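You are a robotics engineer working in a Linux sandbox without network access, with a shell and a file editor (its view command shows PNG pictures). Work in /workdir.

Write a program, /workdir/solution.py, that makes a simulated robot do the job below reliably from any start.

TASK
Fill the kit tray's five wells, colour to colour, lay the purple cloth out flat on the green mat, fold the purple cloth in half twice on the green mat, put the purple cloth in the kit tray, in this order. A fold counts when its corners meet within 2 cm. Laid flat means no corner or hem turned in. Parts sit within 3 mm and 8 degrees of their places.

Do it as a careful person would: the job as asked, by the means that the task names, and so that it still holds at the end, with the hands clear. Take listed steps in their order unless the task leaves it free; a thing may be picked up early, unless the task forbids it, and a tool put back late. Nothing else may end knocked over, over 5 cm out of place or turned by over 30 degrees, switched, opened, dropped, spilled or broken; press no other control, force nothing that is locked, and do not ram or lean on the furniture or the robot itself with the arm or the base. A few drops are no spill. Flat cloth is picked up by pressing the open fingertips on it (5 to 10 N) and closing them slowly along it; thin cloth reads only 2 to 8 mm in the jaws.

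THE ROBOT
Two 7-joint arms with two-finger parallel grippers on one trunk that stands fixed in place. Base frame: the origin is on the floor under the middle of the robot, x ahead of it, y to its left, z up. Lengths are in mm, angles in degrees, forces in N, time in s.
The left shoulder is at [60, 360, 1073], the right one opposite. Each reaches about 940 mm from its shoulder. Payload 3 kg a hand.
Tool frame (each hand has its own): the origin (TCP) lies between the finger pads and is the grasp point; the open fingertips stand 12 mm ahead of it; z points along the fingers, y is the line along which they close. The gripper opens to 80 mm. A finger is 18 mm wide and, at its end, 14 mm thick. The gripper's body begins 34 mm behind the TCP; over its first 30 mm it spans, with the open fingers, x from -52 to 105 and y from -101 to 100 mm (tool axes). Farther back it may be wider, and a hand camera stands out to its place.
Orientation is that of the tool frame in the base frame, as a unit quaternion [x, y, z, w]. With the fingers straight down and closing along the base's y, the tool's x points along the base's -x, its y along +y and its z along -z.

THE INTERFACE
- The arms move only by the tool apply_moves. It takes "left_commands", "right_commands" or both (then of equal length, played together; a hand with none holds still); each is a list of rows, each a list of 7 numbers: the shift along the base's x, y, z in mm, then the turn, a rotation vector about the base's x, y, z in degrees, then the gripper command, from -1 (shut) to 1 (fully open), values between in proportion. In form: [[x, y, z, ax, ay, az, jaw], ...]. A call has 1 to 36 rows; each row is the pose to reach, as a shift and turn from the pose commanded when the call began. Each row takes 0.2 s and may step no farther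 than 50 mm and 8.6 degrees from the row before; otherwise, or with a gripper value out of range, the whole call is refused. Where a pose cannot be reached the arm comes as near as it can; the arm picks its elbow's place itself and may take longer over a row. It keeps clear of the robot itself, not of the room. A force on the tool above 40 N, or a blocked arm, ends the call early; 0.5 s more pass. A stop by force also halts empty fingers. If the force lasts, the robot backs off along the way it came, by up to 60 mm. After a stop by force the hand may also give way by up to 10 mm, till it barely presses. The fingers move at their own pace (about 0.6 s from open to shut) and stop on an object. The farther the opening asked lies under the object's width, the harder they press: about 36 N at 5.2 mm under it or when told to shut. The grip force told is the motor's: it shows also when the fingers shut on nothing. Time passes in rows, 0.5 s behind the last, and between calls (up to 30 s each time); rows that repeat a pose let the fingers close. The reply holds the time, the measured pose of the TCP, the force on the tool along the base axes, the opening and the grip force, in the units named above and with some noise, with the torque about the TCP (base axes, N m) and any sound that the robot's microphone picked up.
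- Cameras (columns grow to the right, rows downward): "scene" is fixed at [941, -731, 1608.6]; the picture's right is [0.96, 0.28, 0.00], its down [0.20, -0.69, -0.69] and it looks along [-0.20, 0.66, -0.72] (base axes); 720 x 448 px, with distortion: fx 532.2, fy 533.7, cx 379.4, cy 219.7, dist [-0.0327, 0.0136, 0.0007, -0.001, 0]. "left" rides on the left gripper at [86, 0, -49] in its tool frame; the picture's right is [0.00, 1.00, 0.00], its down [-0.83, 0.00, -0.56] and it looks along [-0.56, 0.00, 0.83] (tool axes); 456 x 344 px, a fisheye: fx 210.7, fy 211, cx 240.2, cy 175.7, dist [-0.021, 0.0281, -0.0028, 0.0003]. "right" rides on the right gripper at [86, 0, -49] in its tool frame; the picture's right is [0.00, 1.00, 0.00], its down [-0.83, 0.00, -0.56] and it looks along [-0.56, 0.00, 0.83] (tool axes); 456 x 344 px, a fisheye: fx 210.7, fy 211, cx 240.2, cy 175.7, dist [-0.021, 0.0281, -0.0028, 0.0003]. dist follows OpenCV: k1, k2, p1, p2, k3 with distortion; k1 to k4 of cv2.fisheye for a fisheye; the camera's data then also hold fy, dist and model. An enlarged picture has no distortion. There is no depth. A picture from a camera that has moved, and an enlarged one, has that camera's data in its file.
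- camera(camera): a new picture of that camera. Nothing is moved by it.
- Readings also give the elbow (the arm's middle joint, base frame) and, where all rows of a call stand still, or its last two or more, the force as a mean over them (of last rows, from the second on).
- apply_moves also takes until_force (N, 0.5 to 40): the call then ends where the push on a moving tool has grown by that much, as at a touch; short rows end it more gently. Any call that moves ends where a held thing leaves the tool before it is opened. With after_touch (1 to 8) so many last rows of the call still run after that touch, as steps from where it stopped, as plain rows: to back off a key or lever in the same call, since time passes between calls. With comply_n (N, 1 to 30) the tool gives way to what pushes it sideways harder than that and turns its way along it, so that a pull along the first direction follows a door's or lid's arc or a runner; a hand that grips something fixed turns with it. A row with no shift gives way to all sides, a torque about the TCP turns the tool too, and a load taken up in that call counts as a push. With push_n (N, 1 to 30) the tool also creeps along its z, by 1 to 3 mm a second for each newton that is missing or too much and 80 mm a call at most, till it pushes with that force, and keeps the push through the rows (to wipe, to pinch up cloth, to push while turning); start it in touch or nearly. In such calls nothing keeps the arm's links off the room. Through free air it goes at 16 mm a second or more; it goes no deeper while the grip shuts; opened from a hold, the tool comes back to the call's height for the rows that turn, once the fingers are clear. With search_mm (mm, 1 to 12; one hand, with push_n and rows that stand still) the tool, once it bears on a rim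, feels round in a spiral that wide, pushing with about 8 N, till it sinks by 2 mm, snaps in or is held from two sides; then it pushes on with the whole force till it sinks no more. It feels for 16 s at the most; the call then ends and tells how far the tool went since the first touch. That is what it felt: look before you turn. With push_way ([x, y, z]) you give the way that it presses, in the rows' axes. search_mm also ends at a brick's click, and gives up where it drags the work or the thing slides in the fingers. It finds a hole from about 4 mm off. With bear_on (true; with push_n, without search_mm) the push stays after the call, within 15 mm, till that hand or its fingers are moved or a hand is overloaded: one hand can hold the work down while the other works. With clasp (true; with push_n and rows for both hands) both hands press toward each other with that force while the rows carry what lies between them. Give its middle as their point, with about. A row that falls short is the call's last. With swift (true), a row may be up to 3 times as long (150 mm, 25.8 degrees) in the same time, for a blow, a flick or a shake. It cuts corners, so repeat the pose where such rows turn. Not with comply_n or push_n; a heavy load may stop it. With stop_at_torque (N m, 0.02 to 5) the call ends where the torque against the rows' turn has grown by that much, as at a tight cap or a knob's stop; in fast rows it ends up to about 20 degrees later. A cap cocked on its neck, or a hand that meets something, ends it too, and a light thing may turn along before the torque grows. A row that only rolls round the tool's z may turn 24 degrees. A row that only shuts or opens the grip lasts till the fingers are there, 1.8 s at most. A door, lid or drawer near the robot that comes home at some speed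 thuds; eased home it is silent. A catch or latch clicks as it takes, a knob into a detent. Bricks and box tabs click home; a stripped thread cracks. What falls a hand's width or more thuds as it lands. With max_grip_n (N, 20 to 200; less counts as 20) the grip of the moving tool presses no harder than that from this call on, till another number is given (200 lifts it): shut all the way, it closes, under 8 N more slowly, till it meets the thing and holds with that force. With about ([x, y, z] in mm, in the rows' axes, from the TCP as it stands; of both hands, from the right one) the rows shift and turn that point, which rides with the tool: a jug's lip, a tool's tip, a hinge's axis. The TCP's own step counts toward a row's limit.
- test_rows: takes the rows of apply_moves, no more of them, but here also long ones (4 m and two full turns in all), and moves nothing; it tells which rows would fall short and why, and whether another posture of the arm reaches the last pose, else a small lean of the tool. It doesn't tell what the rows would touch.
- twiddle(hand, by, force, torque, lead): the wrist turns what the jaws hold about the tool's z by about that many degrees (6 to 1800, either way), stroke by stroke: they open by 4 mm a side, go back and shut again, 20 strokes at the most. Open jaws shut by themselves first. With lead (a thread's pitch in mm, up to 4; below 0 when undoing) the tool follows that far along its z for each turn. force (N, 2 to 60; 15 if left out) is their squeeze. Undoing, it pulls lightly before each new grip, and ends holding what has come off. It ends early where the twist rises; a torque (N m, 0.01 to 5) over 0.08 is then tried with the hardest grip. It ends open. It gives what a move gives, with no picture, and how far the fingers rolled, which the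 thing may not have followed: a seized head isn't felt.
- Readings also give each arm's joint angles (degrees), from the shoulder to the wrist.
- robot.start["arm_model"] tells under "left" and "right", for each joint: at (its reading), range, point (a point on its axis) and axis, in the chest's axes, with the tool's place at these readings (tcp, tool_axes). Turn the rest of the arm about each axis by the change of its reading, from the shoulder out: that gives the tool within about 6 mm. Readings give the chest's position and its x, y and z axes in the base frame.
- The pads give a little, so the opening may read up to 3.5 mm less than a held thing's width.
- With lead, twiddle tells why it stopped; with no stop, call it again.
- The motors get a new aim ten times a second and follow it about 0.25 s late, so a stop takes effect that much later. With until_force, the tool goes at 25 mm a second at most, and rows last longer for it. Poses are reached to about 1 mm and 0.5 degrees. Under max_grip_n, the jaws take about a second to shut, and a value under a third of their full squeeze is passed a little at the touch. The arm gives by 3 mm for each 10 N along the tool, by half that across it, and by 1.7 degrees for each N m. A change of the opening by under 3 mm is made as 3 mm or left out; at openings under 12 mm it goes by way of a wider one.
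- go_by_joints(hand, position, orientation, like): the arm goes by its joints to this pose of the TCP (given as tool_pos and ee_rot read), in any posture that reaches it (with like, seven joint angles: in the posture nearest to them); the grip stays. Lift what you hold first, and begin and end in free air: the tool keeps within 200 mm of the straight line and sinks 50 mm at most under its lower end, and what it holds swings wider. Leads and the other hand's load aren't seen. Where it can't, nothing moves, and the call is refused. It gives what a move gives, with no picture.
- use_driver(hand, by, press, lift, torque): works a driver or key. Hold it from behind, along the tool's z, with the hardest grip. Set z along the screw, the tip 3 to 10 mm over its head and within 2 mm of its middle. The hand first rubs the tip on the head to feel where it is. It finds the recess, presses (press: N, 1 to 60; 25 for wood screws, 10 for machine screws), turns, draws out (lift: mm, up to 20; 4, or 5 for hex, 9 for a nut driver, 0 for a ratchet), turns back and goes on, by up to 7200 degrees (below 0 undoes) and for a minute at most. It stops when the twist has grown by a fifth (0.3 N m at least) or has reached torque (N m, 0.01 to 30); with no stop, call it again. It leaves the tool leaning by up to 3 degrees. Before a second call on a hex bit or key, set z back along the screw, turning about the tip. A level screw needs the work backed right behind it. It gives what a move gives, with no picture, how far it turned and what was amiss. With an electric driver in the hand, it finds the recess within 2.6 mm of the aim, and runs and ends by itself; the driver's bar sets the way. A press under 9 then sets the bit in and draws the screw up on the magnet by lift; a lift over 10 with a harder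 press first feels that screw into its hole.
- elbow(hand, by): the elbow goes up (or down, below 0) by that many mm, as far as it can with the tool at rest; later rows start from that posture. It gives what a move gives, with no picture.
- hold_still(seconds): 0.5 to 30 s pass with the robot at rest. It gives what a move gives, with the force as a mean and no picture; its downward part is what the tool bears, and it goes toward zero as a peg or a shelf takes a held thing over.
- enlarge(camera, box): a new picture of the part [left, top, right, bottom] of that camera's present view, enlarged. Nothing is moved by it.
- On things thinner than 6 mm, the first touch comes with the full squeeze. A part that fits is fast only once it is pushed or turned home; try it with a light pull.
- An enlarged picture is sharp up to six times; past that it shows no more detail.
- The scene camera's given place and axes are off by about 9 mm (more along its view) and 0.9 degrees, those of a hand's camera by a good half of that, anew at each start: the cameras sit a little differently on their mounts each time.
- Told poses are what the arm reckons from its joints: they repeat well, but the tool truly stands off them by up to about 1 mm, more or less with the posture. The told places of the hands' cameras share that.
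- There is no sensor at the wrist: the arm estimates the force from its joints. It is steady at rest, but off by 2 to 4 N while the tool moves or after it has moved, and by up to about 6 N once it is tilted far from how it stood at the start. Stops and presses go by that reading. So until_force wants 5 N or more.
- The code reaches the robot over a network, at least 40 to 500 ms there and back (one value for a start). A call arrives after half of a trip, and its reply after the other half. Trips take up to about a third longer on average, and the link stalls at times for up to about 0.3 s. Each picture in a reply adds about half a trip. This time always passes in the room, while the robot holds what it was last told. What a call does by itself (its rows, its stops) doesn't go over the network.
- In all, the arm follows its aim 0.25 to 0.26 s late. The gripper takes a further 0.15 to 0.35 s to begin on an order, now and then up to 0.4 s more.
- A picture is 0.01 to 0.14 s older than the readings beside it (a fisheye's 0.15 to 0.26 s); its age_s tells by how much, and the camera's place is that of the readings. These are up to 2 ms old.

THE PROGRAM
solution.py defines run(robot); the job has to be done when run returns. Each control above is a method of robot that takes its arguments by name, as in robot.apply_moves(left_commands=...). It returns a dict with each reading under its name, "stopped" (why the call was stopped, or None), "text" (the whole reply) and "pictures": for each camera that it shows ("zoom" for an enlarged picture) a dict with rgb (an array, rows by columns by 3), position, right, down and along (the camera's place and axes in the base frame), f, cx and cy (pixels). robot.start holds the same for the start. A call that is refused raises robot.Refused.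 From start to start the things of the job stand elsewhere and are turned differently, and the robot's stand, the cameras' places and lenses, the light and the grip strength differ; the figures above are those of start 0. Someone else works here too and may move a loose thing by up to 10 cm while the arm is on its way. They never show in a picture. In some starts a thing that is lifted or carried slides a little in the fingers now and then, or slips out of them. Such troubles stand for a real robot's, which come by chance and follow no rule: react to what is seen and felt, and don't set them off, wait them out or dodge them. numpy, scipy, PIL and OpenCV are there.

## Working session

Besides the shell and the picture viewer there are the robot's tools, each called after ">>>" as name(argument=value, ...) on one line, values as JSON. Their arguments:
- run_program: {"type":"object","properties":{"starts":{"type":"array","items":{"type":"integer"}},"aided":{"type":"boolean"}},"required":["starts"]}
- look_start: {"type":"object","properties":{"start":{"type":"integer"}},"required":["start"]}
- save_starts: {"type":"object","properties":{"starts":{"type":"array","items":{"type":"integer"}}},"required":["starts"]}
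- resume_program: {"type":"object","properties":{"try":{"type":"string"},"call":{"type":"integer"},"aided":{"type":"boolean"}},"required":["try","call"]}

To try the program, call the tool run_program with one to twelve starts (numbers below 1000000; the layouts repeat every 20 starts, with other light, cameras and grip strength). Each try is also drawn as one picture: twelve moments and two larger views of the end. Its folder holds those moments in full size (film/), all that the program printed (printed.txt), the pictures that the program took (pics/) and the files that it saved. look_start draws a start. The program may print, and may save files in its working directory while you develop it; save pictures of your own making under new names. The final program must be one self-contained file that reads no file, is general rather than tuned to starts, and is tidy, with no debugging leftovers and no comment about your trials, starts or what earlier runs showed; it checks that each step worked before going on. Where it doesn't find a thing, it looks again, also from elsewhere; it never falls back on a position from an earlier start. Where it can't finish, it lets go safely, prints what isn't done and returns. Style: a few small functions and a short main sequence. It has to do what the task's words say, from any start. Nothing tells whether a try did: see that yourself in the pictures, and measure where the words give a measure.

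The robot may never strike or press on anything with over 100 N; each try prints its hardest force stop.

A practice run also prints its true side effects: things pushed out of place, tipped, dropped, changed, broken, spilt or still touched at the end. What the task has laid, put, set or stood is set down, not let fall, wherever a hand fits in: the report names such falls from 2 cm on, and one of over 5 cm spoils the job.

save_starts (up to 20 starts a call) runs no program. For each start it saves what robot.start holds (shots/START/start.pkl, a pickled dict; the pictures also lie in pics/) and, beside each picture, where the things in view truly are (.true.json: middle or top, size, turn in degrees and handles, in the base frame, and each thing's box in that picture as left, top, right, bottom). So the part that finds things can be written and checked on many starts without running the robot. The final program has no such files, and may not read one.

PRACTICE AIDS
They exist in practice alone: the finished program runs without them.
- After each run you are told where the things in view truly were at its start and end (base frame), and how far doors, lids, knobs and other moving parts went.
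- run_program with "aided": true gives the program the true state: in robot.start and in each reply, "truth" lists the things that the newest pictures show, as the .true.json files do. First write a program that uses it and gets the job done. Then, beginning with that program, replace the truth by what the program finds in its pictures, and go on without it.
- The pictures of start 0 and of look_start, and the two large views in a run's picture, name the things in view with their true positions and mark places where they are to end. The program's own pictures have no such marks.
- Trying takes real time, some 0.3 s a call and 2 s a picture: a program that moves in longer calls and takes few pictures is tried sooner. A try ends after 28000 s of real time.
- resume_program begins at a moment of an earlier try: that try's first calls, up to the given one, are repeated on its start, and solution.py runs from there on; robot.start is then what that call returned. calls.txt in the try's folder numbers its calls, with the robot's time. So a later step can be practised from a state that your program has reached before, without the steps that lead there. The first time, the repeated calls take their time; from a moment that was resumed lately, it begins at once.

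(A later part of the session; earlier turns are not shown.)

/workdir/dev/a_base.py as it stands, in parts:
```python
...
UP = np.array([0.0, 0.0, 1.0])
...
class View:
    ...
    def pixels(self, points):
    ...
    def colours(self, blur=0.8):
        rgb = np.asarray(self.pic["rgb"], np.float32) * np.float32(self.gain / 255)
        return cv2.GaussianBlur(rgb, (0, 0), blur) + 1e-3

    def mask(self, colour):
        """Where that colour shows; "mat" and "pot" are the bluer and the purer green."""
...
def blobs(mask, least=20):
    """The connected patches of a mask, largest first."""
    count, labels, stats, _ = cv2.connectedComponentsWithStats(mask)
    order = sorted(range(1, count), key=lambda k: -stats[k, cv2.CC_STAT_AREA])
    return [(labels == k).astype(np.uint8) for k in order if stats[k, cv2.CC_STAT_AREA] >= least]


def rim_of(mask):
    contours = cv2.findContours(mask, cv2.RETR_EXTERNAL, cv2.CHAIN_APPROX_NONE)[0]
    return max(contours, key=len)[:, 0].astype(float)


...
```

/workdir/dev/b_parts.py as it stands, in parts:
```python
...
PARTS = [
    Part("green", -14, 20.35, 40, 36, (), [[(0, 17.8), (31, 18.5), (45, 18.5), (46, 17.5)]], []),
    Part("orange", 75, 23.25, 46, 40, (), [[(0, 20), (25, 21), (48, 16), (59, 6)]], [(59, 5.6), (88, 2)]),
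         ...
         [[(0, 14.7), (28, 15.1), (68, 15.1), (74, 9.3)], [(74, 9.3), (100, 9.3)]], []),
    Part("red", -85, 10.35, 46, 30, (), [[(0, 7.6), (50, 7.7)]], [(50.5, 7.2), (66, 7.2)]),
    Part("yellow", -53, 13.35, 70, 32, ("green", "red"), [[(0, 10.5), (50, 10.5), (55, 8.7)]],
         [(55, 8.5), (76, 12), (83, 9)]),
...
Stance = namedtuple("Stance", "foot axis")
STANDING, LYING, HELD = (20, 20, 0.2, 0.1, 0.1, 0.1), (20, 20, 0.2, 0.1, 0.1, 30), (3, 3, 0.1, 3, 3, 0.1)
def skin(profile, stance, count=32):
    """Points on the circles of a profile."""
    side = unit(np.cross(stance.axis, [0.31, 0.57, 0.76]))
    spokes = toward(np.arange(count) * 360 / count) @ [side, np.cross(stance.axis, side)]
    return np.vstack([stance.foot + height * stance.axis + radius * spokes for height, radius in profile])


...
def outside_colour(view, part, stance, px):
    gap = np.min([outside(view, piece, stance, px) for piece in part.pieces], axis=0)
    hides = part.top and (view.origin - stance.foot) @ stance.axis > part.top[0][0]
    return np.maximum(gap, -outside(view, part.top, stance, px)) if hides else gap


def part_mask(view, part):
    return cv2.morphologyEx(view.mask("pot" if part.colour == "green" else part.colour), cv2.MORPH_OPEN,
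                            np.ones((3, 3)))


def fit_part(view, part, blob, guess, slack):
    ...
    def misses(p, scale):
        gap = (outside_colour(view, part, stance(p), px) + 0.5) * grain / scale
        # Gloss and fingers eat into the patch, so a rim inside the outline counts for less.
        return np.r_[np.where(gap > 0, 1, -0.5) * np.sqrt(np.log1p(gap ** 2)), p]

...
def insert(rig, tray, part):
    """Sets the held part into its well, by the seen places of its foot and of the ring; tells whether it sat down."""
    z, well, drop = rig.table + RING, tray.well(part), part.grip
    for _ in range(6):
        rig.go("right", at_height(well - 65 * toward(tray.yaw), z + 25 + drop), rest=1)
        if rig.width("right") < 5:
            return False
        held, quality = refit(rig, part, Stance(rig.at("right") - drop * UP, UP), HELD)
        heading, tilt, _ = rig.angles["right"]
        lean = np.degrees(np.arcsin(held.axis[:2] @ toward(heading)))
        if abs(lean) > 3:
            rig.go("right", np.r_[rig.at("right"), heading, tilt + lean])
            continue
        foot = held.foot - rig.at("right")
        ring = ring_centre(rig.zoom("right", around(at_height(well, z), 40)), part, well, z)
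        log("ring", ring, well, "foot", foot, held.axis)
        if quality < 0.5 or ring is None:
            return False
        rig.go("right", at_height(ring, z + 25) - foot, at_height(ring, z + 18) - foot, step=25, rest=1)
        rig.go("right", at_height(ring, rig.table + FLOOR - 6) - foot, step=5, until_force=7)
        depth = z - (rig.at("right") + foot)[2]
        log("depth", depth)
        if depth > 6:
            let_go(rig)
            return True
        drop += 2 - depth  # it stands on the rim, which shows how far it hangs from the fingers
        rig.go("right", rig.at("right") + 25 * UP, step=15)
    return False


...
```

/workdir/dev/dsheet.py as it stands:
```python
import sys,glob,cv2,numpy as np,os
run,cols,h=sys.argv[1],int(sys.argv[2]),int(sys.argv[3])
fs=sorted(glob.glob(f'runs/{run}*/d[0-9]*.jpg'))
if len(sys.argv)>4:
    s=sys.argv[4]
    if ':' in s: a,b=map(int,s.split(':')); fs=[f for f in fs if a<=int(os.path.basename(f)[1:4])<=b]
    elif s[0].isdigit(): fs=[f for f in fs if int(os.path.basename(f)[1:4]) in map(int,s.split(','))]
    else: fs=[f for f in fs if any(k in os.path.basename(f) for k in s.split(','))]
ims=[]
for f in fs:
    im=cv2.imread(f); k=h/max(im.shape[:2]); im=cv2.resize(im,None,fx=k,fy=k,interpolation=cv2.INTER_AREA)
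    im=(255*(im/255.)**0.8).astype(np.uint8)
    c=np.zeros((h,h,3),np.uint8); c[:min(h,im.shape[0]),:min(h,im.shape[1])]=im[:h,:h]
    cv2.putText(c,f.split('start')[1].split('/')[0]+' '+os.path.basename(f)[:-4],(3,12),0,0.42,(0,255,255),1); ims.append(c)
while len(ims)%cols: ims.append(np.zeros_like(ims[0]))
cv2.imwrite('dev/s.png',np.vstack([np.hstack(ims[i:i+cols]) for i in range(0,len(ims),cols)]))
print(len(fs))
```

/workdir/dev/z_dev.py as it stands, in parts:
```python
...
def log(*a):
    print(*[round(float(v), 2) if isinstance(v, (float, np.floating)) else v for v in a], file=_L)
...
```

```bash
cd /workdir; grep -n "refit\|^ring\|depth\|plan\|rise\|reach" runs/008_start16/log.txt | cut -c1-200 | sed -n 1,70p; grep -h "refit\|depth\|rise" runs/008_start{0,13,18}/log.txt | cut -c1-100
```

```text
23:plan green [ 601.18   -0.28  780.34  -51.38   36.   -180.     53.  ] 12.58 [ 872.25 -124.96  784.35   16.15   36.   -180.     46.  ]
25:refit green [-1.46 -1.45 -0.07] [-0. -0.  1.] 0.86
30:rise 80
33:refit green [-0.82 -1.38 -0.02] [0.04 0.03 1.  ] 0.94
35:ring [ 872.05 -125.22] [ 872.25 -124.96] foot [ -0.82  -1.38 -40.02] [0.04 0.03 1.  ]
38:depth 15.97
49:plan orange [ 670.13 -316.33  786.42   24.1    40.   -180.     54.09] 12.46 [ 872.76  -35.97  790.35    6.74   40.   -180.     47.09]
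51:refit orange [1.66 0.3  0.51] [-0. -0.  1.] 0.97
56:rise 70
59:refit orange [ 1.21 -0.59  0.13] [-0.02 -0.01  1.  ] 0.93
61:ring [872.04 -36.15] [872.76 -35.97] foot [  1.21  -0.59 -45.87] [-0.02 -0.01  1.  ]
64:depth 17.12
74:plan blue [ 566.76  -98.26  805.31   12.33   36.   -180.     46.2 ] 16.81 [ 872.5   -81.97  809.35   48.9    36.   -180.     39.2 ]
76:refit blue [-0.26 -1.54 -0.09] [ 0. -0.  1.] 0.93
81:rise 40
84:refit blue [ 0.02 -0.7  -0.02] [0.01 0.01 1.  ] 0.97
86:ring [871.74 -82.  ] [872.5  -81.97] foot [  0.02  -0.7  -65.02] [0.01 0.01 1.  ]
89:depth 16.87
96:#83 right hand would fall short: row 19, 20, 21 (row 19: joint 2, 7 at its end (1 is at the shoulder); short by 25.0 mm and 3.0 degrees; another posture of the arm reaches the last pose)
97:plan red [ 612.41  -54.94  786.34   28.92   30.   -180.     31.4 ] 17.56 [ 871.85 -195.96  790.35   36.43   30.   -180.     24.4 ]
99:refit red [ 0.5  -1.2   0.06] [ 0. -0.  1.] 0.6
104:rise 40
107:refit red [3.69 1.66 0.24] [-0.07 -0.06  1.  ] 0.84
111:refit red [-0.38 -0.71  0.06] [ 0.02 -0.    1.  ] 0.86
113:ring [ 871.75 -196.14] [ 871.85 -195.96] foot [ -0.38  -0.71 -45.94] [ 0.02 -0.    1.  ]
116:depth -0.61
119:refit red [1.33 0.31 0.08] [-0.03 -0.03  1.  ] 0.78
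121:ring [ 871.87 -195.84] [ 871.85 -195.96] foot [  1.33   0.31 -48.53] [-0.03 -0.03  1.  ]
124:depth 1.98
127:refit red [3.26 0.97 0.18] [-0.06 -0.04  1.  ] 0.74
131:refit red [ 1.78 -0.01  0.11] [-0.03 -0.03  1.  ] 0.68
133:ring [ 871.99 -196.37] [ 871.85 -195.96] foot [  1.78  -0.01 -48.52] [-0.03 -0.03  1.  ]
136:depth 1.77
139:refit red [3.65 0.81 0.18] [-0.07 -0.04  1.  ] 0.66
150:#126 right hand would fall short: row 19, 20, 21 (row 19: joint 2, 7 at its end (1 is at the shoulder); short by 24.0 mm and 2.0 degrees; another posture of the arm reaches the last pose)
151:plan red [ 613.04  -56.4   786.34   28.78   30.   -180.     31.4 ] 17.01 [ 871.85 -195.96  790.35   36.43   30.   -180.     24.4 ]
153:refit red [ 0.02 -1.43  0.06] [ 0. -0.  1.] 0.57
158:rise 40
161:refit red [4.31 2.52 0.18] [-0.06 -0.05  1.  ] 0.86
165:refit red [ 1.07 -0.4   0.05] [0.01 0.01 1.  ] 0.86
167:ring [ 871.91 -196.29] [ 871.85 -195.96] foot [  1.07  -0.4  -45.95] [0.01 0.01 1.  ]
170:depth -1.2
173:refit red [1.92 0.13 0.09] [-0.03 -0.02  1.  ] 0.79
175:ring [ 871.82 -196.11] [ 871.85 -195.96] foot [  1.92   0.13 -49.11] [-0.03 -0.02  1.  ]
178:depth 1.85
181:refit red [3.3  1.67 0.15] [-0.05 -0.05  1.  ] 0.74
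185:refit red [5.35 1.07 0.23] [-0.08 -0.04  1.  ] 0.66
189:refit red [1.24 1.54 0.09] [-0.   -0.03  1.  ] 0.63
191:ring [ 871.7  -196.28] [ 871.85 -195.96] foot [  1.24   1.54 -49.26] [-0.   -0.03  1.  ]
194:depth 1.91
204:#169 right hand would fall short: row 19, 20, 21 (row 19: joint 2, 7 at its end (1 is at the shoulder); short by 24.0 mm and 2.0 degrees; another posture of the arm reaches the last pose)
205:plan red [ 613.18  -57.62  786.34   28.67   30.   -180.     31.4 ] 16.87 [ 871.85 -195.96  790.35   36.43   30.   -180.     24.4 ]
207:refit red [ 0.12 -1.3   0.06] [ 0. -0.  1.] 0.59
212:rise 40
215:refit red [3.67 1.04 0.1 ] [-0.04 -0.02  1.  ] 0.89
217:ring [ 872.21 -195.97] [ 871.85 -195.96] foot [  3.67   1.04 -45.9 ] [-0.04 -0.02  1.  ]
220:depth -2.05
223:refit red [5.31 2.23 0.4 ] [-0.1  -0.07  0.99] 0.79
227:refit red [ 0.06 -1.03  0.04] [ 0.01 -0.01  1.  ] 0.79
229:ring [ 871.99 -196.22] [ 871.85 -195.96] foot [  0.06  -1.03 -50.01] [ 0.01 -0.01  1.  ]
232:depth 2.66
235:refit red [2.37 0.12 0.08] [-0.04 -0.02  1.  ] 0.72
237:ring [ 872.18 -196.5 ] [ 871.85 -195.96] foot [  2.37   0.12 -49.32] [-0.04 -0.02  1.  ]
240:depth 1.57
243:refit red [2.51 1.34 0.15] [-0.04 -0.04  1.  ] 0.7
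247:refit red [4.25 0.62 0.18] [-0.06 -0.02  1.  ] 0.63
258:#212 right hand would fall short: row 19, 20, 21 (row 19: joint 2, 7 at its end (1 is at the shoulder); short by 24.0 mm and 3.0 degrees; another posture of the arm reaches the last pose)
259:plan red [ 613.55  -57.9   786.34   28.64   30.   -180.     31.4 ] 16.66 [ 871.85 -195.96  790.35   36.43   30.   -180.     24.4 ]
261:refit red [ 0.39 -1.86  0.06] [ 0. -0.  1.] 0.6
266:rise 50
refit green [ 1.68 -1.91 -0.14] [ 0. -0.  1.] 0.91
rise 80
refit green [-0.31 -0.5  -0.05] [0.03 0.01 1.  ] 0.95
depth 15.46
refit orange [-0.76 -0.99  0.36] [-0.  0.  1.] 0.97
rise 40
refit orange [ 0.97 -0.95  0.03] [-0.02  0.    1.  ] 0.95
depth 15.88
refit blue [ 0.72 -0.18 -0.13] [0. 0. 1.] 0.92
rise 40
refit blue [ 0.27 -0.93 -0.  ] [0.01 0.01 1.  ] 0.97
depth 16.61
refit red [ 2.4  -0.73  0.08] [ 0. -0.  1.] 0.63
rise 40
refit red [ 1.25 -0.15  0.08] [-0.01 -0.02  1.  ] 0.9
depth 15.83
refit yellow [-1.34 -2.27  0.22] [-0.01 -0.    1.  ] 0.95
rise 40
refit yellow [1.56 1.45 0.11] [-0.02 -0.04  1.  ] 0.91
depth 16.5
refit green [ 1.08 -1.19 -0.16] [ 0. -0.  1.] 0.92
rise 80
refit green [-1.75 -0.86 -0.03] [0.04 0.03 1.  ] 0.95
depth 15.34
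refit orange [ 0.01 -0.32  0.48] [-0.  0.  1.] 0.98
rise 100
refit orange [ 0.41 -0.11  0.06] [-0.02 -0.01  1.  ] 0.96
depth 16.55
refit blue [ 0.69 -0.6  -0.16] [0. 0. 1.] 0.92
rise 50
refit blue [-0.41 -0.03  0.05] [0.01 0.01 1.  ] 0.98
depth 17.26
refit red [ 1.72 -1.94  0.06] [ 0. -0.  1.] 0.67
rise 50
refit red [2.15 0.32 0.09] [-0.05 -0.    1.  ] 0.9
depth 16.31
refit yellow [0.82 0.77 0.23] [-0.01  0.    1.  ] 0.95
rise 40
refit yellow [-0.39  1.43  0.07] [-0.   -0.03  1.  ] 0.93
depth 15.94
refit green [-1.79  0.24 -0.12] [ 0. -0.  1.] 0.85
rise 80
refit green [ 0.74  0.53 -0.06] [0.03 0.01 1.  ] 0.95
depth 16.37
refit orange [-1.26 -0.25  0.55] [-0. -0.  1.] 0.97
rise 60
refit orange [1.25 0.49 0.15] [-0.02 -0.    1.  ] 0.96
depth 16.76
refit blue [-0.52 -0.77 -0.05] [ 0. -0.  1.] 0.92
rise 40
refit blue [1.11 2.22 0.02] [0.01 0.01 1.  ] 0.97
depth 16.39
refit red [ 1.4  -4.22  0.03] [ 0. -0.  1.] 0.65
rise 50
refit red [1.45 1.61 0.06] [-0.02 -0.02  1.  ] 0.9
depth 16.06
refit yellow [ 0.89 -2.17  0.2 ] [-0. -0.  1.] 0.95
rise 50
refit yellow [0.39 1.5  0.07] [-0.01 -0.02  1.  ] 0.9
depth 17.75
```

```bash
cd /workdir && python3 dev/dsheet.py 008_start16 4 400 7:14; sed -n 104,126p runs/008_start16/log.txt | cut -c1-220
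```

```text
8
rise 40
#90 t=144.9 (5s) apply_moves  r:[806.2, -195.5, 826.4] F[-0.7, 1.9, 0.5] w15.2 g24.8 q[-36, 74, 59, 87, -75, 31, -170]  
#91 t=145.9 (1s) apply_moves  r:[807.0, -195.4, 831.8] F[0.8, 2.3, 0.3] w15.2 g24.9 q[-36, 73, 60, 87, -74, 33, -171]  
refit red [3.69 1.66 0.24] [-0.07 -0.06  1.  ] 0.84
saved d008_red
#93 t=146.9 (1s) apply_moves  r:[806.5, -195.5, 832.1] F[1.5, 2.3, 0.1] w15.2 g24.2 q[-34, 73, 60, 85, -71, 38, -173]  
#94 t=147.9 (1s) apply_moves  r:[807.7, -195.8, 832.9] F[1.0, 0.2, 0.9] w15.2 g24.4 q[-34, 72, 60, 85, -71, 39, -173]  
refit red [-0.38 -0.71  0.06] [ 0.02 -0.    1.  ] 0.86
saved d009_red
ring [ 871.75 -196.14] [ 871.85 -195.96] foot [ -0.38  -0.71 -45.94] [ 0.02 -0.    1.  ]
#97 t=150.0 (2s) apply_moves  r:[871.8, -195.0, 824.5] F[0.2, 1.1, 1.6] w15.2 g24.7 q[-24, 81, 61, 63, -65, 44, -184]  
#98 t=152.1 (2s) apply_moves {'until_force': 7} r:[872.9, -196.2, 807.9] F[0.4, 1.8, 1.6] w15.2 g24.2 q[-23, 83, 61, 61, -67, 44, -185] stopped in row 8 (right hand): the force on the tool changed by as much as was asked
depth -0.61
#99 t=153.1 (1s) apply_moves  r:[871.6, -195.7, 832.4] F[0.8, 1.5, -0.7] w15.2 g24.3 q[-24, 80, 62, 63, -66, 45, -184]  
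#100 t=154.4 (1s) apply_moves  r:[807.4, -196.0, 834.9] F[1.2, 2.3, 0.8] w15.2 g24.5 q[-34, 73, 61, 85, -72, 39, -173]  
refit red [1.33 0.31 0.08] [-0.03 -0.03  1.  ] 0.78
saved d010_red
ring [ 871.87 -195.84] [ 871.85 -195.96] foot [  1.33   0.31 -48.53] [-0.03 -0.03  1.  ]
#103 t=156.6 (2s) apply_moves  r:[870.2, -195.0, 828.1] F[1.7, 1.8, 2.0] w15.2 g24.3 q[-24, 80, 61, 63, -66, 44, -184]  
#104 t=158.6 (3s) apply_moves {'until_force': 7} r:[870.1, -195.4, 807.9] F[0.7, 0.9, 1.9] w15.2 g24.4 q[-23, 82, 60, 62, -66, 43, -184] stopped in row 7 (right hand): the force on the tool changed by as much as was aske
depth 1.98
#105 t=159.6 (1s) apply_moves  r:[870.9, -196.1, 832.6] F[0.2, 1.5, -1.4] w15.2 g24.6 q[-24, 80, 61, 64, -65, 45, -184]  
#106 t=160.8 (2s) apply_moves  r:[806.1, -195.6, 835.0] F[1.3, 2.1, 0.0] w15.2 g24.7 q[-34, 72, 60, 85, -71, 38, -173]  
```

View /workdir/dev/s.png

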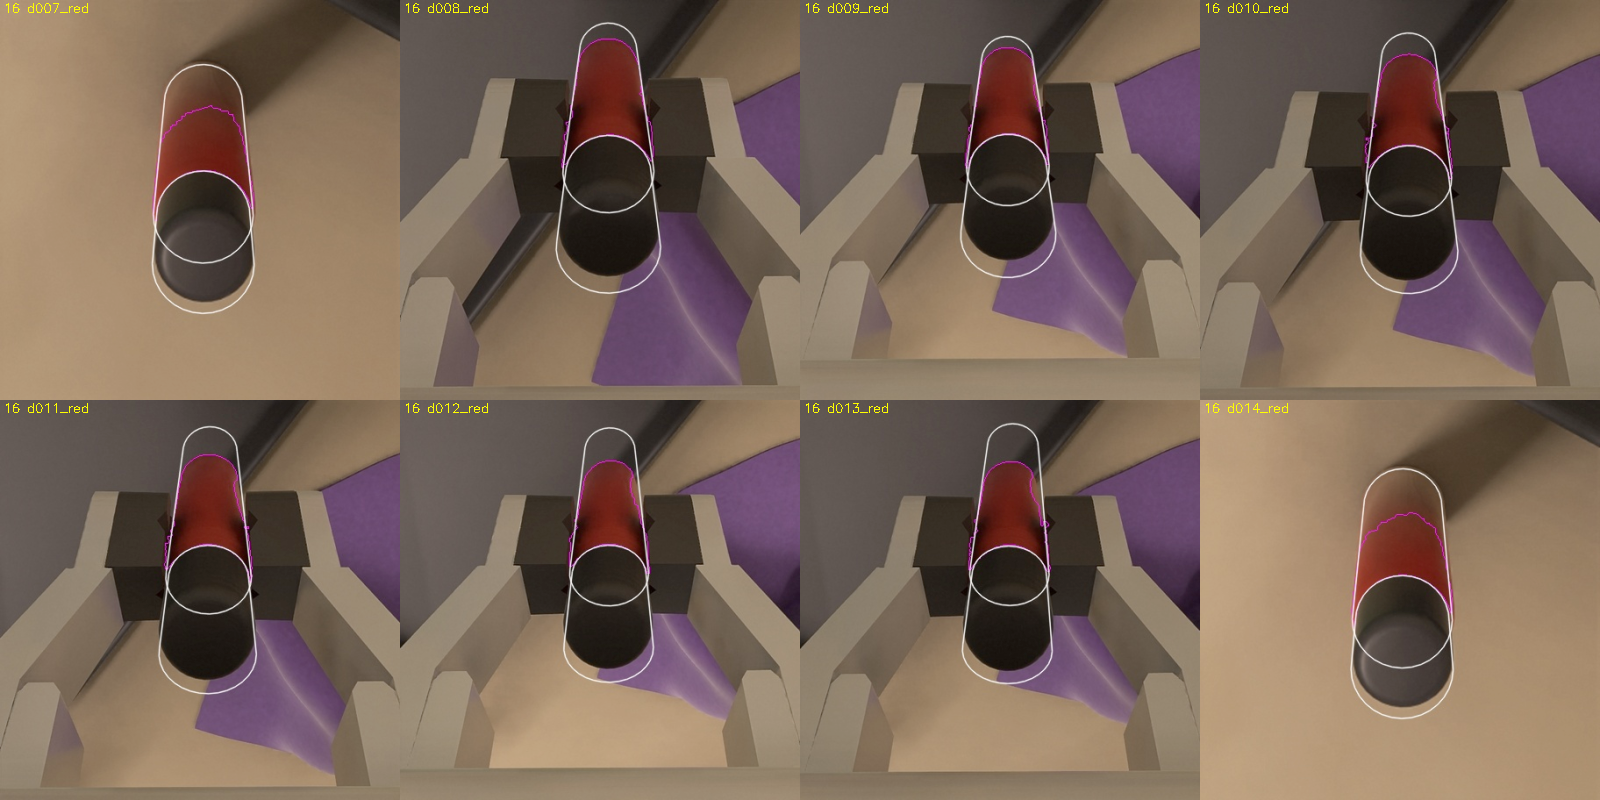

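```bash
cd /workdir && ls runs/008_start16/pics | head -30; cat runs/008_start16/pics/$(ls runs/008_start16/pics | grep json | sed -n 12p); grep calib runs/008_start16/log.txt; sed -n 1,12p runs/008_start16/calls.txt
```

```text
000_left.json
000_left.png
000_right.json
000_right.png
000_scene.json
000_scene.png
004_right.json
004_right.png
005_zoom.json
005_zoom.png
007_zoom.json
007_zoom.png
010_zoom.json
010_zoom.png
012_zoom.json
012_zoom.png
015_zoom.json
015_zoom.png
017_zoom.json
017_zoom.png
020_zoom.json
020_zoom.png
022_zoom.json
022_zoom.png
025_zoom.json
025_zoom.png
027_zoom.json
027_zoom.png
030_zoom.json
030_zoom.png
{"position": [700.2, 58.1, 1011.0], "right": [0.545, -0.8385, 0.0021], "down": [-0.7905, -0.5131, 0.3343], "along": [-0.2792, -0.1839, -0.9424], "f": 327.3, "cx": 123.7, "cy": 179.9, "age_s": 0.204}calib right [   1.81    2.48    0.35   -0.18   -0.21    0.53  740.35  776.58 -110.43   -0.32] 0.18 4
1 7.0 s apply_moves
2 8.8 s apply_moves
3 8.8 s camera
4 8.9 s enlarge
5 11.5 s apply_moves
6 11.6 s enlarge
7 14.9 s apply_moves
8 14.9 s enlarge
9 17.9 s apply_moves
10 17.9 s enlarge
11 21.0 s apply_moves
12 21.1 s enlarge
```

```bash
cd /workdir && cat > dev/off.py <<'E'
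import glob,json,re,sys,os,cv2,numpy as np
np.set_printoptions(precision=2,suppress=True,linewidth=200)
def load(*files):
    g={'log':lambda *a:None,'sketch':lambda *a:None,'save':lambda *a:None}
    exec(''.join(open('/workdir/dev/'+f).read() for f in files),g); return g
def pic(path):
    d=json.load(open(path[:-3]+'json')); d['rgb']=cv2.imread(path)[...,::-1].copy(); return d
def held_set(g,pattern):
    out=[]
    for run in sorted(glob.glob('/workdir/runs/'+pattern)):
        L=open(run+'/log.txt').read().splitlines()
        cal=[l for l in L if l.startswith('calib right')][-1]; cal=np.array(re.search(r'\[(.*?)\]',cal).group(1).split(),float)
        zc=[int(l.split()[0]) for l in open(run+'/calls.txt') if 'enlarge' in l]
        zs=sorted(glob.glob(run+'/pics/*_zoom.png')); zp=dict(zip(zc,zs))
        v=g['View'](pic(sorted(glob.glob(run+'/pics/*_right.png'))[1]),np.zeros(6),np.ones(3))
        green=v.colours()[v.mask('green')>0]; gain=g['MAT_TINT']/np.median(green/green[:,1:2],axis=0)
        first=False
        for i,l in enumerate(L):
            if l.startswith('rise'): first=True
            if l.startswith('refit') and first:
                first=False
                m=re.match(r'#(\d+) .*?r:\[(.*?)\]',L[i-1]); n=int(m.group(1)); at=np.array(m.group(2).split(','),float)
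                part=[p for p in g['PARTS'] if p.colour==l.split()[1]][0]
                out.append((run[-11:],part,g['View'](pic(zp[n+1]),cal[:6],gain),at))
    return out
E
cat > dev/t2.py <<'E'
import sys; sys.path.insert(0,'/workdir/dev')
from off import *
g=load('a_base.py','b_parts.py'); globals().update({k:v for k,v in g.items() if not k.startswith('__')})
S=held_set(g,'008*'); ims=[]
def fit(view, part, blob, guess, slack, inner, edge):
    px, slack = rim_of(blob), np.array(slack, float)
    px = px[np.all((px > 1) & (px < view.size - 2), axis=1)]
    px = px[::max(1, len(px) // 200)]
    pivot = guess.foot + part.grip * guess.axis
    grain = (pivot - view.origin) @ view.axes[:, 2] / view.K[0, 0]
    def stance(p):
        axis = Rotation.from_rotvec(p[3:] * slack[3:], degrees=True).apply(guess.axis)
        return Stance(pivot + p[:3] * slack[:3] - part.grip * axis, axis)
    def misses(p, scale):
        gap = (outside_colour(view, part, stance(p), px) + 0.5) * grain / scale
        return np.r_[np.where(gap > 0, 1, -inner) * np.sqrt(np.log1p(gap ** 2)), p]
    p = np.zeros(6)
    for scale in (4.0, 1.5, max(0.4, grain)):
        p = least_squares(misses, p, args=(scale,), max_nfev=15).x
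    return stance(p)
for name,part,view,at in sorted(S,key=lambda s:s[1].colour):
    blob=blobs(part_mask(view,part))[0]; guess=Stance(at-part.grip*UP,UP)
    r=[fit(view,part,blob,guess,sl,inner,0) for sl,inner in ((HELD,.5),(HELD,1),((3,3,.1,.01,.01,.01),1),((3,3,5,3,3,.01),1))]
    print(name,part.colour,*[f"{s.foot-guess.foot} {np.degrees(s.axis[:2]).round(1)} |" for s in r])
    im=view.pic['rgb'].copy()
    for p in rim_of(blob).astype(int): im[p[1],p[0]]=(255,0,255)
    for pr in part.pieces+([part.top] if part.top else []):
        cv2.polylines(im,[cv2.convexHull(np.int32(view.pixels(skin(pr,r[1]))*16))],True,(255,255,255),1,cv2.LINE_AA,4)
    ims.append(cv2.resize(im,(330,330))[...,::-1])
while len(ims)%6: ims.append(0*ims[0])
cv2.imwrite('dev/s.png',np.vstack([np.hstack(ims[i:i+6]) for i in range(0,len(ims),6)]))
E
python3 dev/t2.py
```

```text
/008_start0 blue [ 0.25 -0.93 -0.  ] [0.7 0.5] | [ 0.16 -1.15 -0.14] [0.7 0.6] | [ 1.29 -0.21 -0.26] [0. 0.] | [ 0.11 -1.23 -1.34] [0.4 0.3] |
008_start13 blue [-0.43 -0.04  0.05] [0.5 0.4] | [-0.57 -0.18 -0.02] [0.6 0.4] | [ 0.28  0.42 -0.16] [0. 0.] | [-0.57 -0.18 -0.14] [0.6 0.4] |
008_start16 blue [ 0.02 -0.7  -0.02] [0.8 0.4] | [-0.12 -0.83 -0.21] [0.8 0.4] | [ 1.05 -0.29 -0.35] [0. 0.] | [-0.15 -0.89 -1.12] [0.5 0.1] |
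008_start18 blue [1.11 2.23 0.02] [0.8 0.3] | [ 0.93  2.09 -0.13] [0.9 0.4] | [ 2.2   2.6  -0.27] [0. 0.] | [ 0.93  2.04 -0.98] [0.6 0.1] |
/008_start0 green [-0.33 -0.49 -0.05] [1.7 0.7] | [-0.4  -0.52 -0.25] [1.7 0.6] | [ 0.45 -0.23 -0.43] [0. 0.] | [-0.74 -0.51 -3.46] [-0.4 -0.7] |
008_start13 green [-1.76 -0.86 -0.03] [2.1 1.6] | [-1.87 -0.89 -0.25] [2.1 1.6] | [-0.87  0.04 -0.44] [0. 0.] | [-2.3  -0.85 -3.17] [-0.2  0.5] |
008_start16 green [-0.82 -1.38 -0.02] [2.5 1.5] | [-0.91 -1.45 -0.23] [2.5 1.5] | [ 0.39 -0.51 -0.37] [0. 0.] | [-1.34 -1.44 -3.48] [ 0.1 -0.1] |
008_start18 green [ 0.75  0.54 -0.06] [2.  0.4] | [ 0.67  0.5  -0.3 ] [1.9 0.6] | [ 1.61  0.83 -0.47] [0. 0.] | [ 0.4   0.46 -2.69] [ 0.1 -0. ] |
/008_start0 orange [ 0.95 -0.95  0.03] [-1.3  0.3] | [ 0.87 -0.94 -0.04] [-1.2  0.3] | [ 0.18 -0.64  0.04] [-0.  0.] | [ 0.84 -0.94 -0.4 ] [-1.3  0.2] |
008_start13 orange [ 0.39 -0.11  0.06] [-0.9 -0.5] | [ 0.24 -0.16  0.03] [-0.6 -0.4] | [-0.14 -0.48  0.1 ] [-0. -0.] | [ 0.26 -0.16  0.18] [-0.6 -0.4] |
008_start16 orange [ 1.21 -0.59  0.13] [-1.4 -0.5] | [ 1.   -0.65  0.15] [-1.  -0.4] | [ 0.3  -0.98  0.19] [-0. -0.] | [ 1.12 -0.69  1.22] [-0.6 -0.3] |
008_start18 orange [1.26 0.49 0.15] [-1.4 -0.1] | [1.08 0.47 0.19] [-0.9 -0.1] | [0.4  0.39 0.25] [-0. -0.] | [1.2  0.44 1.24] [-0.6 -0. ] |
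/008_start0 red [ 1.23 -0.15  0.08] [-0.8 -1.3] | [ 0.83 -0.38  0.06] [-0.4 -1. ] | [ 0.56 -1.04  0.11] [-0. -0.] | [1.96 0.3  5.26] [ 0.4 -0.3] |
008_start13 red [2.14 0.31 0.09] [-2.8 -0.2] | [ 0.89 -0.31  0.07] [-1.3  0.5] | [-0.04 -0.1   0.07] [-0.  0.] | [1.93 0.34 4.59] [-0.4  1.1] |
008_start16 red [3.68 1.66 0.24] [-3.8 -3.7] | [ 0.33 -0.6   0.09] [-0.2 -1.2] | [ 0.17 -1.38  0.1 ] [-0. -0.] | [1.85 0.33 6.76] [ 1.2 -0.3] |
008_start16 red [4.3  2.52 0.18] [-3.3 -2.7] | [1.65 0.91 0.07] [-0.4 -0.9] | [1.36 0.31 0.12] [-0. -0.] | [2.58 1.4  4.26] [ 0.3 -0.3] |
008_start16 red [3.67 1.05 0.1 ] [-2.4 -1.4] | [2.11 0.1  0.06] [-0.7 -0.3] | [ 1.62 -0.12  0.1 ] [-0. -0.] | [3.14 0.71 4.81] [0.1 0.5] |
008_start16 red [4.95 1.87 0.26] [-4.6 -2.8] | [ 1.68 -0.18  0.08] [-1.1 -0.6] | [ 0.89 -0.57  0.13] [-0. -0.] | [2.88 0.57 5.62] [-0.   0.1] |
008_start16 red [4.29 1.52 0.17] [-3.6 -2.3] | [ 1.18 -0.44  0.07] [-0.3 -0.2] | [ 0.98 -0.55  0.09] [-0. -0.] | [2.38 0.32 5.59] [0.7 0.7] |
008_start18 red [1.45 1.62 0.06] [-1.1 -1. ] | [0.98 1.4  0.04] [-0.6 -0.8] | [0.55 0.96 0.09] [-0. -0.] | [1.91 1.89 4.14] [ 0.2 -0.2] |
/008_start0 yellow [1.54 1.45 0.11] [-1.  -2.2] | [1.25 1.04 0.09] [-0.6 -1.7] | [ 0.82 -0.3   0.08] [-0. -0.] | [1.77 1.72 5.54] [-0.2 -1.1] |
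008_start13 yellow [-0.4   1.42  0.07] [-0.1 -1.6] | [-0.68  1.07  0.06] [ 0.3 -1.1] | [-0.51  0.25  0.06] [ 0. -0.] | [-0.12  1.63  4.25] [ 0.7 -0.7] |
008_start18 yellow [0.39 1.51 0.07] [-0.7 -1.3] | [-0.16  0.89  0.06] [-0.  -0.5] | [-0.16  0.57  0.07] [-0. -0.] | [0.56 1.69 5.91] [0.6 0.1] |
```

View /workdir/dev/s.png

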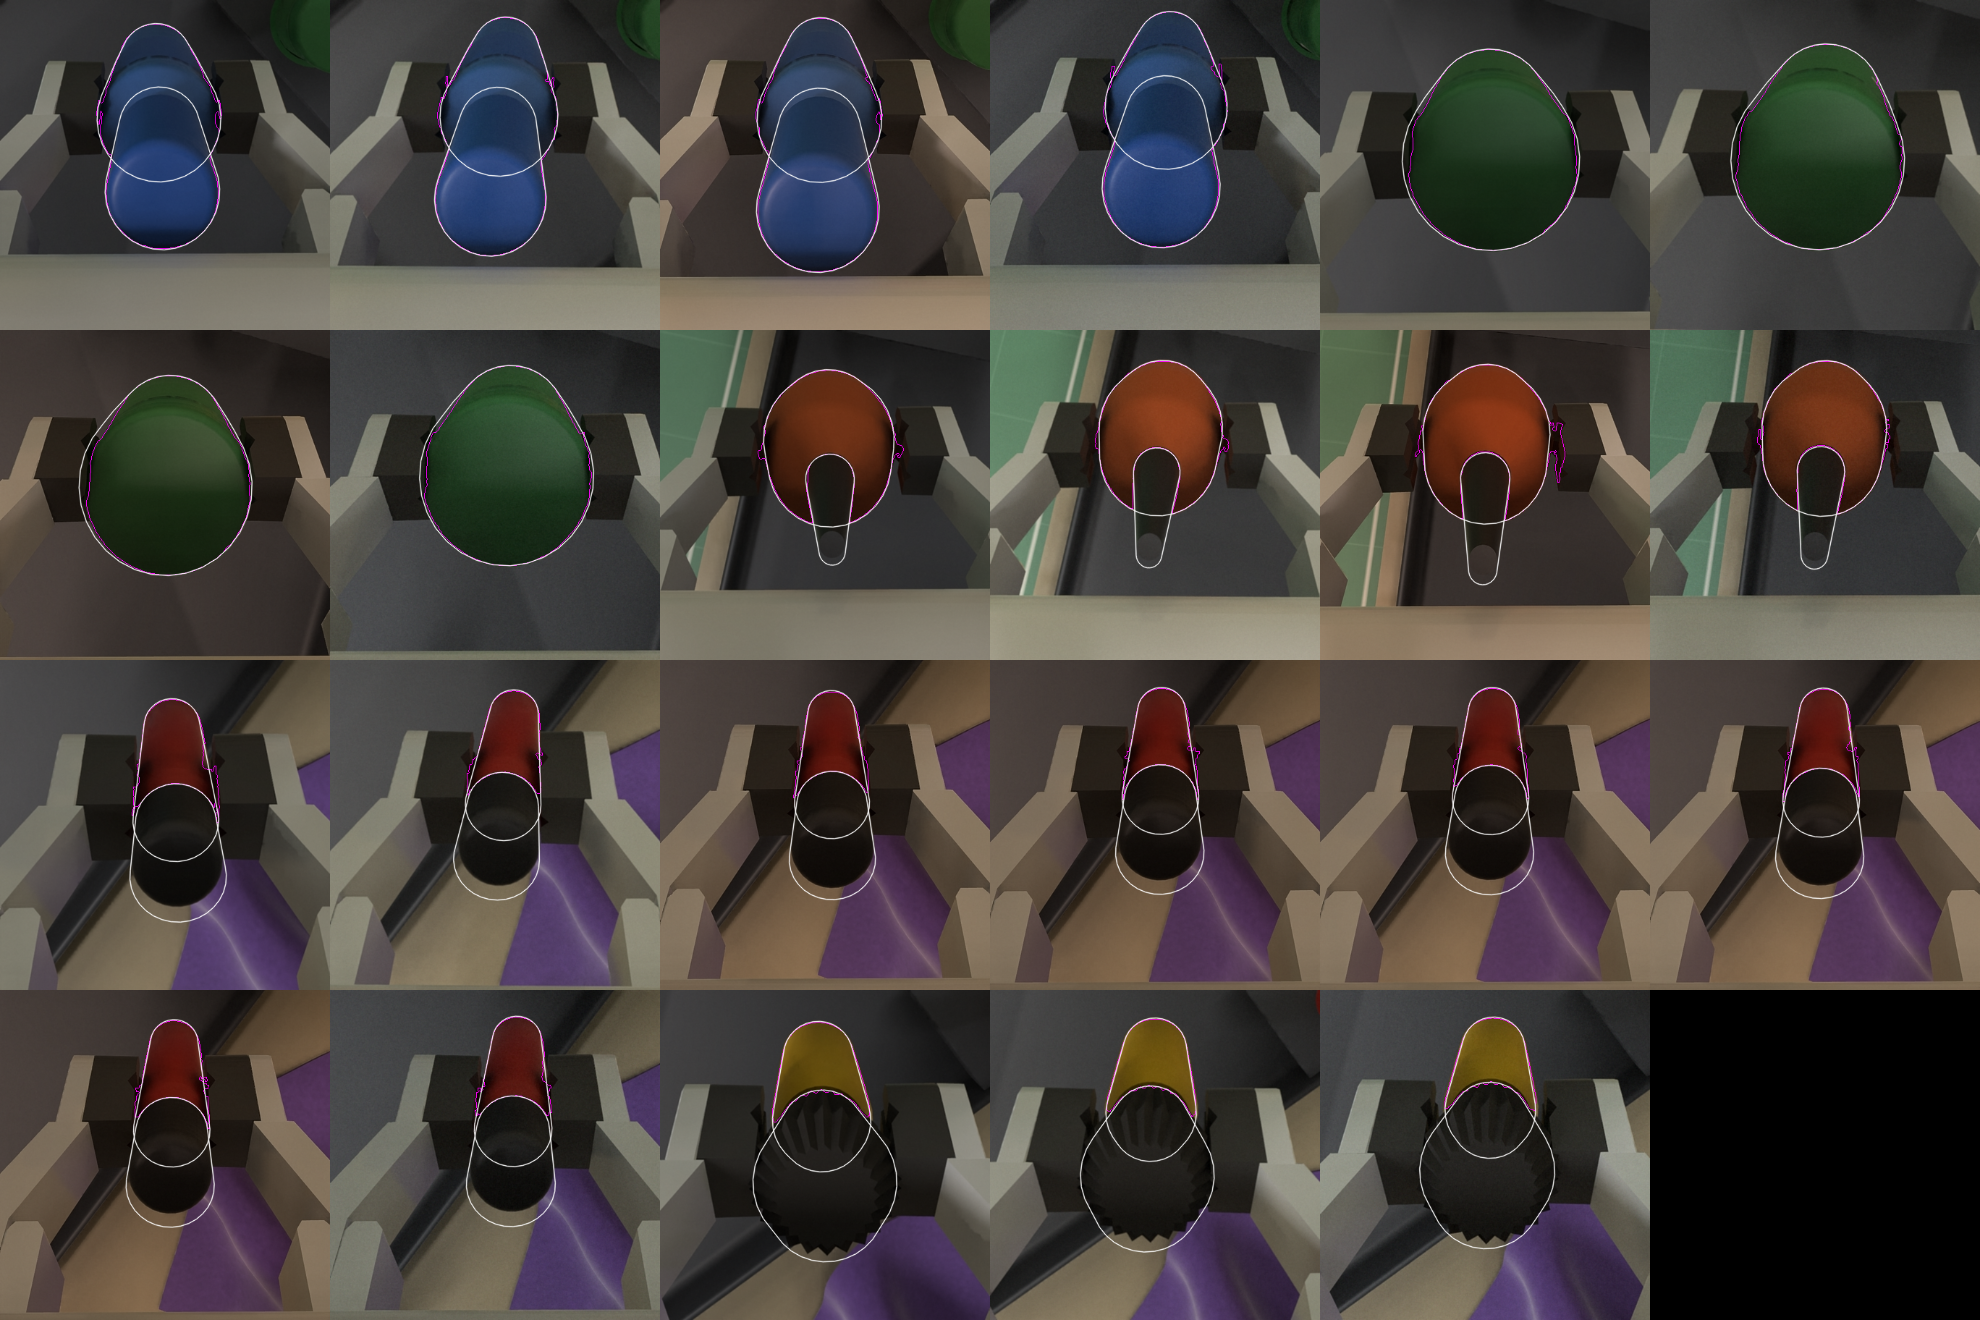

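```bash
cd /workdir && python3 - <<'E'
p='dev/b_parts.py'; s=open(p).read()
s=s.replace("[[(0, 17.8), (31, 18.5), (45, 18.5), (46, 17.5)]]","[[(0, 17.7), (31, 18.1), (44.5, 18.1), (46, 16.5)]]")
s=s.replace("[[(0, 7.6), (50, 7.7)]], [(50.5, 7.2), (66, 7.2)]","[[(0, 7.9), (50, 8)]], [(50.5, 7.3), (64, 7.3), (66, 5)]")
s=s.replace("[[(0, 10.5), (50, 10.5), (55, 8.7)]]","[[(0, 10.9), (50, 10.9), (55, 9)]]")
s=s.replace('''        # Gloss and fingers eat into the patch, so a rim inside the outline counts for less.
        return np.r_[np.where(gap > 0, 1, -0.5) * np.sqrt(np.log1p(gap ** 2)), p]''','''        return np.r_[np.where(gap > 0, 1, -inner) * np.sqrt(np.log1p(gap ** 2)), p]''')
s=s.replace('''    px, slack = rim_of(blob), np.array(slack, float)
''','''    inner = 1.0 if slack is HELD else 0.5  # the table's glare eats into the patch: an inner rim counts for less
    px, slack = rim_of(blob), np.array(slack, float)
''')
s=s.replace("drop += 2 - depth  #","drop += max(0.0, -1 - depth)  #")
s=s.replace("if abs(lean) > 3:","if abs(lean) > 4:")
open(p,'w').write(s)
E
python3 dev/t2.py | cut -d'|' -f2,4 | paste - - | head -30; tail -4 runs/008_start0/calls.txt; tail -3 runs/008_start0/log.txt | cut -c1-200; ls runs/008_start0/film runs/008_start0/pics | tail -22
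```

```text
 [ 0.16 -1.15 -0.14] [0.7 0.6] | [ 0.11 -1.23 -1.34] [0.4 0.3] 	 [-0.57 -0.18 -0.02] [0.6 0.4] | [-0.57 -0.18 -0.14] [0.6 0.4] 
 [-0.12 -0.83 -0.21] [0.8 0.4] | [-0.15 -0.89 -1.12] [0.5 0.1] 	 [ 0.93  2.09 -0.13] [0.9 0.4] | [ 0.93  2.04 -0.98] [0.6 0.1] 
 [-0.27 -0.42 -0.12] [ 0.8 -0.2] | [-0.34 -0.4  -0.89] [ 0.2 -0.5] 	 [-1.73 -0.75 -0.09] [1.  0.8] | [-1.81 -0.74 -0.71] [0.4 0.6] 
 [-0.79 -1.33 -0.2 ] [1.5 0.3] | [-0.91 -1.34 -1.15] [0.7 0.1] 	 [ 0.83  0.55 -0.05] [0.9 0.2] | [ 0.81  0.55 -0.29] [0.7 0.1] 
 [ 0.87 -0.94 -0.04] [-1.2  0.3] | [ 0.84 -0.94 -0.4 ] [-1.3  0.2] 	 [ 0.24 -0.16  0.03] [-0.6 -0.4] | [ 0.26 -0.16  0.18] [-0.6 -0.4] 
 [ 1.   -0.65  0.15] [-1.  -0.4] | [ 1.12 -0.69  1.22] [-0.6 -0.3] 	 [1.08 0.47 0.19] [-0.9 -0.1] | [1.2  0.44 1.24] [-0.6 -0. ] 
 [ 0.55 -0.74  0.02] [-0.2 -0.8] | [ 0.89 -0.51  1.65] [ 0.1 -0.6] 	 [ 0.48 -0.59  0.02] [-1.1  0.8] | [ 0.65 -0.47  0.8 ] [-0.9  0.9] 
 [-0.02 -0.91  0.06] [ 0.1 -1.1] | [ 0.69 -0.47  3.24] [ 0.8 -0.6] 	 [1.32 0.57 0.02] [-0.2 -0.6] | [1.54 0.69 1.04] [-0.1 -0.5] 
 [ 1.77 -0.23  0.02] [-0.5  0. ] | [ 2.04 -0.07  1.3 ] [-0.3  0.2] 	 [ 1.35 -0.49  0.04] [-0.8 -0.4] | [ 1.84 -0.19  2.33] [-0.4 -0.1] 
 [ 0.81 -0.74  0.03] [-0.1  0.1] | [ 1.24 -0.46  2.04] [0.3 0.4] 	 [0.65 1.07 0.01] [-0.3 -0.5] | [0.73 1.11 0.36] [-0.3 -0.5] 
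 [0.93 0.51 0.02] [-0.3 -1.3] | [0.97 0.56 0.42] [-0.3 -1.2] 	 [-1.09  0.58  0.  ] [ 0.6 -0.7] | [-1.17  0.5  -0.57] [ 0.6 -0.8] 
 [-0.54  0.41  0.01] [ 0.4 -0.1] | [-0.41  0.57  1.19] [ 0.5 -0. ] 	
127 195.7 s apply_moves
128 198.4 s apply_moves
129 198.5 s enlarge
130 200.6 s apply_moves
#127 t=195.7 (2s) apply_moves  r:[853.1, -187.9, 910.6] F[2.4, -0.1, -1.9] w31.9 g0.1 q[-33, 77, 71, 73, -59, 45, -204]  
#128 t=198.4 (3s) apply_moves  r:[700.6, -129.4, 930.3] F[1.7, 0.3, 1.4] w31.9 g0.0 q[-40, 48, 61, 113, -125, 27, -85]  
#130 t=200.6 (2s) apply_moves  r:[649.7, -249.8, 1000.4] F[1.5, 0.4, 0.5] w79.8 g0.0 q[-68, 29, 77, 129, -74, 22, -126]  
112_zoom.json
112_zoom.png
116_zoom.json
116_zoom.png
123_zoom.json
123_zoom.png
124_zoom.json
124_zoom.png
132_zoom.json
132_zoom.png
134_zoom.json
134_zoom.png
136_zoom.json
136_zoom.png
141_zoom.json
141_zoom.png
148_zoom.json
148_zoom.png
149_zoom.json
149_zoom.png
156_zoom.json
156_zoom.png
```

```bash
cd /workdir && cat runs/004_start1/solution.py | tail -60; grep calib runs/008_start0/log.txt; ls runs/004_start1
```

```text
        return r
    def move(self, step=40, hold=0, turn=7, ease=True, goals=None, **kw):
        goals = goals or {h: kw.pop(h) for h in HANDS if h in kw}
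        paths, n = {}, 1
        ends = {}
        for h, way in goals.items():
            way = [way] if np.isscalar(way[0]) or way[0] is None else way
            pts = [self.pose(h)]
            for w in way:
                w = list(w) + [None] * (7 - len(w))
                pts.append(np.array([p if v is None else v for v, p in zip(w, pts[-1])], float))
            ends[h] = np.array(pts)
        cost = np.max([np.maximum(np.linalg.norm(np.diff(p[:, :3], axis=0), axis=1) / step,
                                  np.abs(np.diff(p[:, 3:6], axis=0)).sum(1) / turn) for p in ends.values()], axis=0)
        knots = np.r_[0, np.cumsum(np.maximum(cost, 1e-3))]
        n = int(np.ceil(knots[-1]))
        s = np.arange(1, n + 1) / n
        if ease and n > 2:
            v = np.minimum(1, np.minimum(np.arange(1, n + 3), np.arange(n + 2, 0, -1)) / 3)
            v = np.r_[1/3, 2/3, np.ones(n - 2), 2/3, 1/3]
            s = np.cumsum(v) / v.sum()
        s = np.r_[s, np.ones(hold)] * knots[-1]
        for h, p in ends.items():
            paths[h] = np.array([np.interp(s, knots, p[:, k]) for k in range(7)]).T
        return self.play(paths, **kw)
    def look(self, cam):
        self.last = self.robot.camera(camera=cam)
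        self.frames[cam] = self.last["pictures"][cam]
        return View(self.frames[cam], self.mount[cam])
    def zoom(self, cam, points, margin=4):
        pic = dict(self.frames[cam])
        if cam != "scene":
            R = Rotation.from_quat(self.reading[cam + "_ee_rot"]).as_matrix()
            pic.update(position=self.at(cam) + R @ [86, 0, -49], right=R @ [0, 1, 0], down=R @ [-.827, 0, -.562], along=R @ [-.562, 0, .827])
        px = View(pic, self.mount[cam]).pixels(points)
        h, w = np.asarray(pic["rgb"]).shape[:2]
        lo = np.clip(px.min(0) - margin, 0, [w - 20, h - 20]); hi = np.clip(px.max(0) + margin, lo + 20, [w, h])
        self.last = self.robot.enlarge(camera=cam, box=[int(lo[0]), int(lo[1]), int(hi[0]), int(hi[1])])
        return View(self.last["pictures"]["zoom"], self.mount[cam])
    def truth(self, name, rep=None):
        for t in (rep or self.last).get("truth", []):
            if t["name"] == name: return t
def box(c, r, h=0):
    return np.array([[c[0]+a*r[0], c[1]+b*r[1], c[2]+k*h] for a in (-1,0,1) for b in (-1,0,1) for k in (0,1)])

def run(robot):
    g = Rig(robot); out=[]
    g.move(right=[650,-200,1030,15,34,-180,80],hold=1)
    v=g.look('right'); out.append(v.pic); T={t['name']:t for t in g.last['truth']}
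    out.append(g.zoom('right',box([600,-160,740],[70,190],100)).pic)
    W=[872,-110,766]
    for p in ([820,-110,880,15,34,-180],[780,-150,900,60,30,-180],[790,-60,870,-25,45,-180],[740,-110,960,15,55,-180],[790,-120,900,15,20,-180]):
        g.move(right=p,hold=1)
        out.append(g.zoom('right',box(W,[35,115])).pic)
    g.move(right=[720,-160,900,0,10,-180],hold=1)
    for n in ['gel pot','pocket spray','lens pen','key brush','air bulb']:
        c=T[n]['centre']
        g.move(right=[c[0]+110,c[1],830,0,-15,-180],hold=1)
        out.append(g.zoom('right',box([c[0],c[1],740],[25,25],100)).pic)
    pickle.dump((out,T),open('views.pkl','wb'))
calib right [  -0.85    3.86   -9.58   -0.41   -0.13   -0.04  741.11  776.29 -109.66    0.24] 0.46 4
calls.txt
film
film.png
pics
printed.txt
solution.py
views.pkl
```

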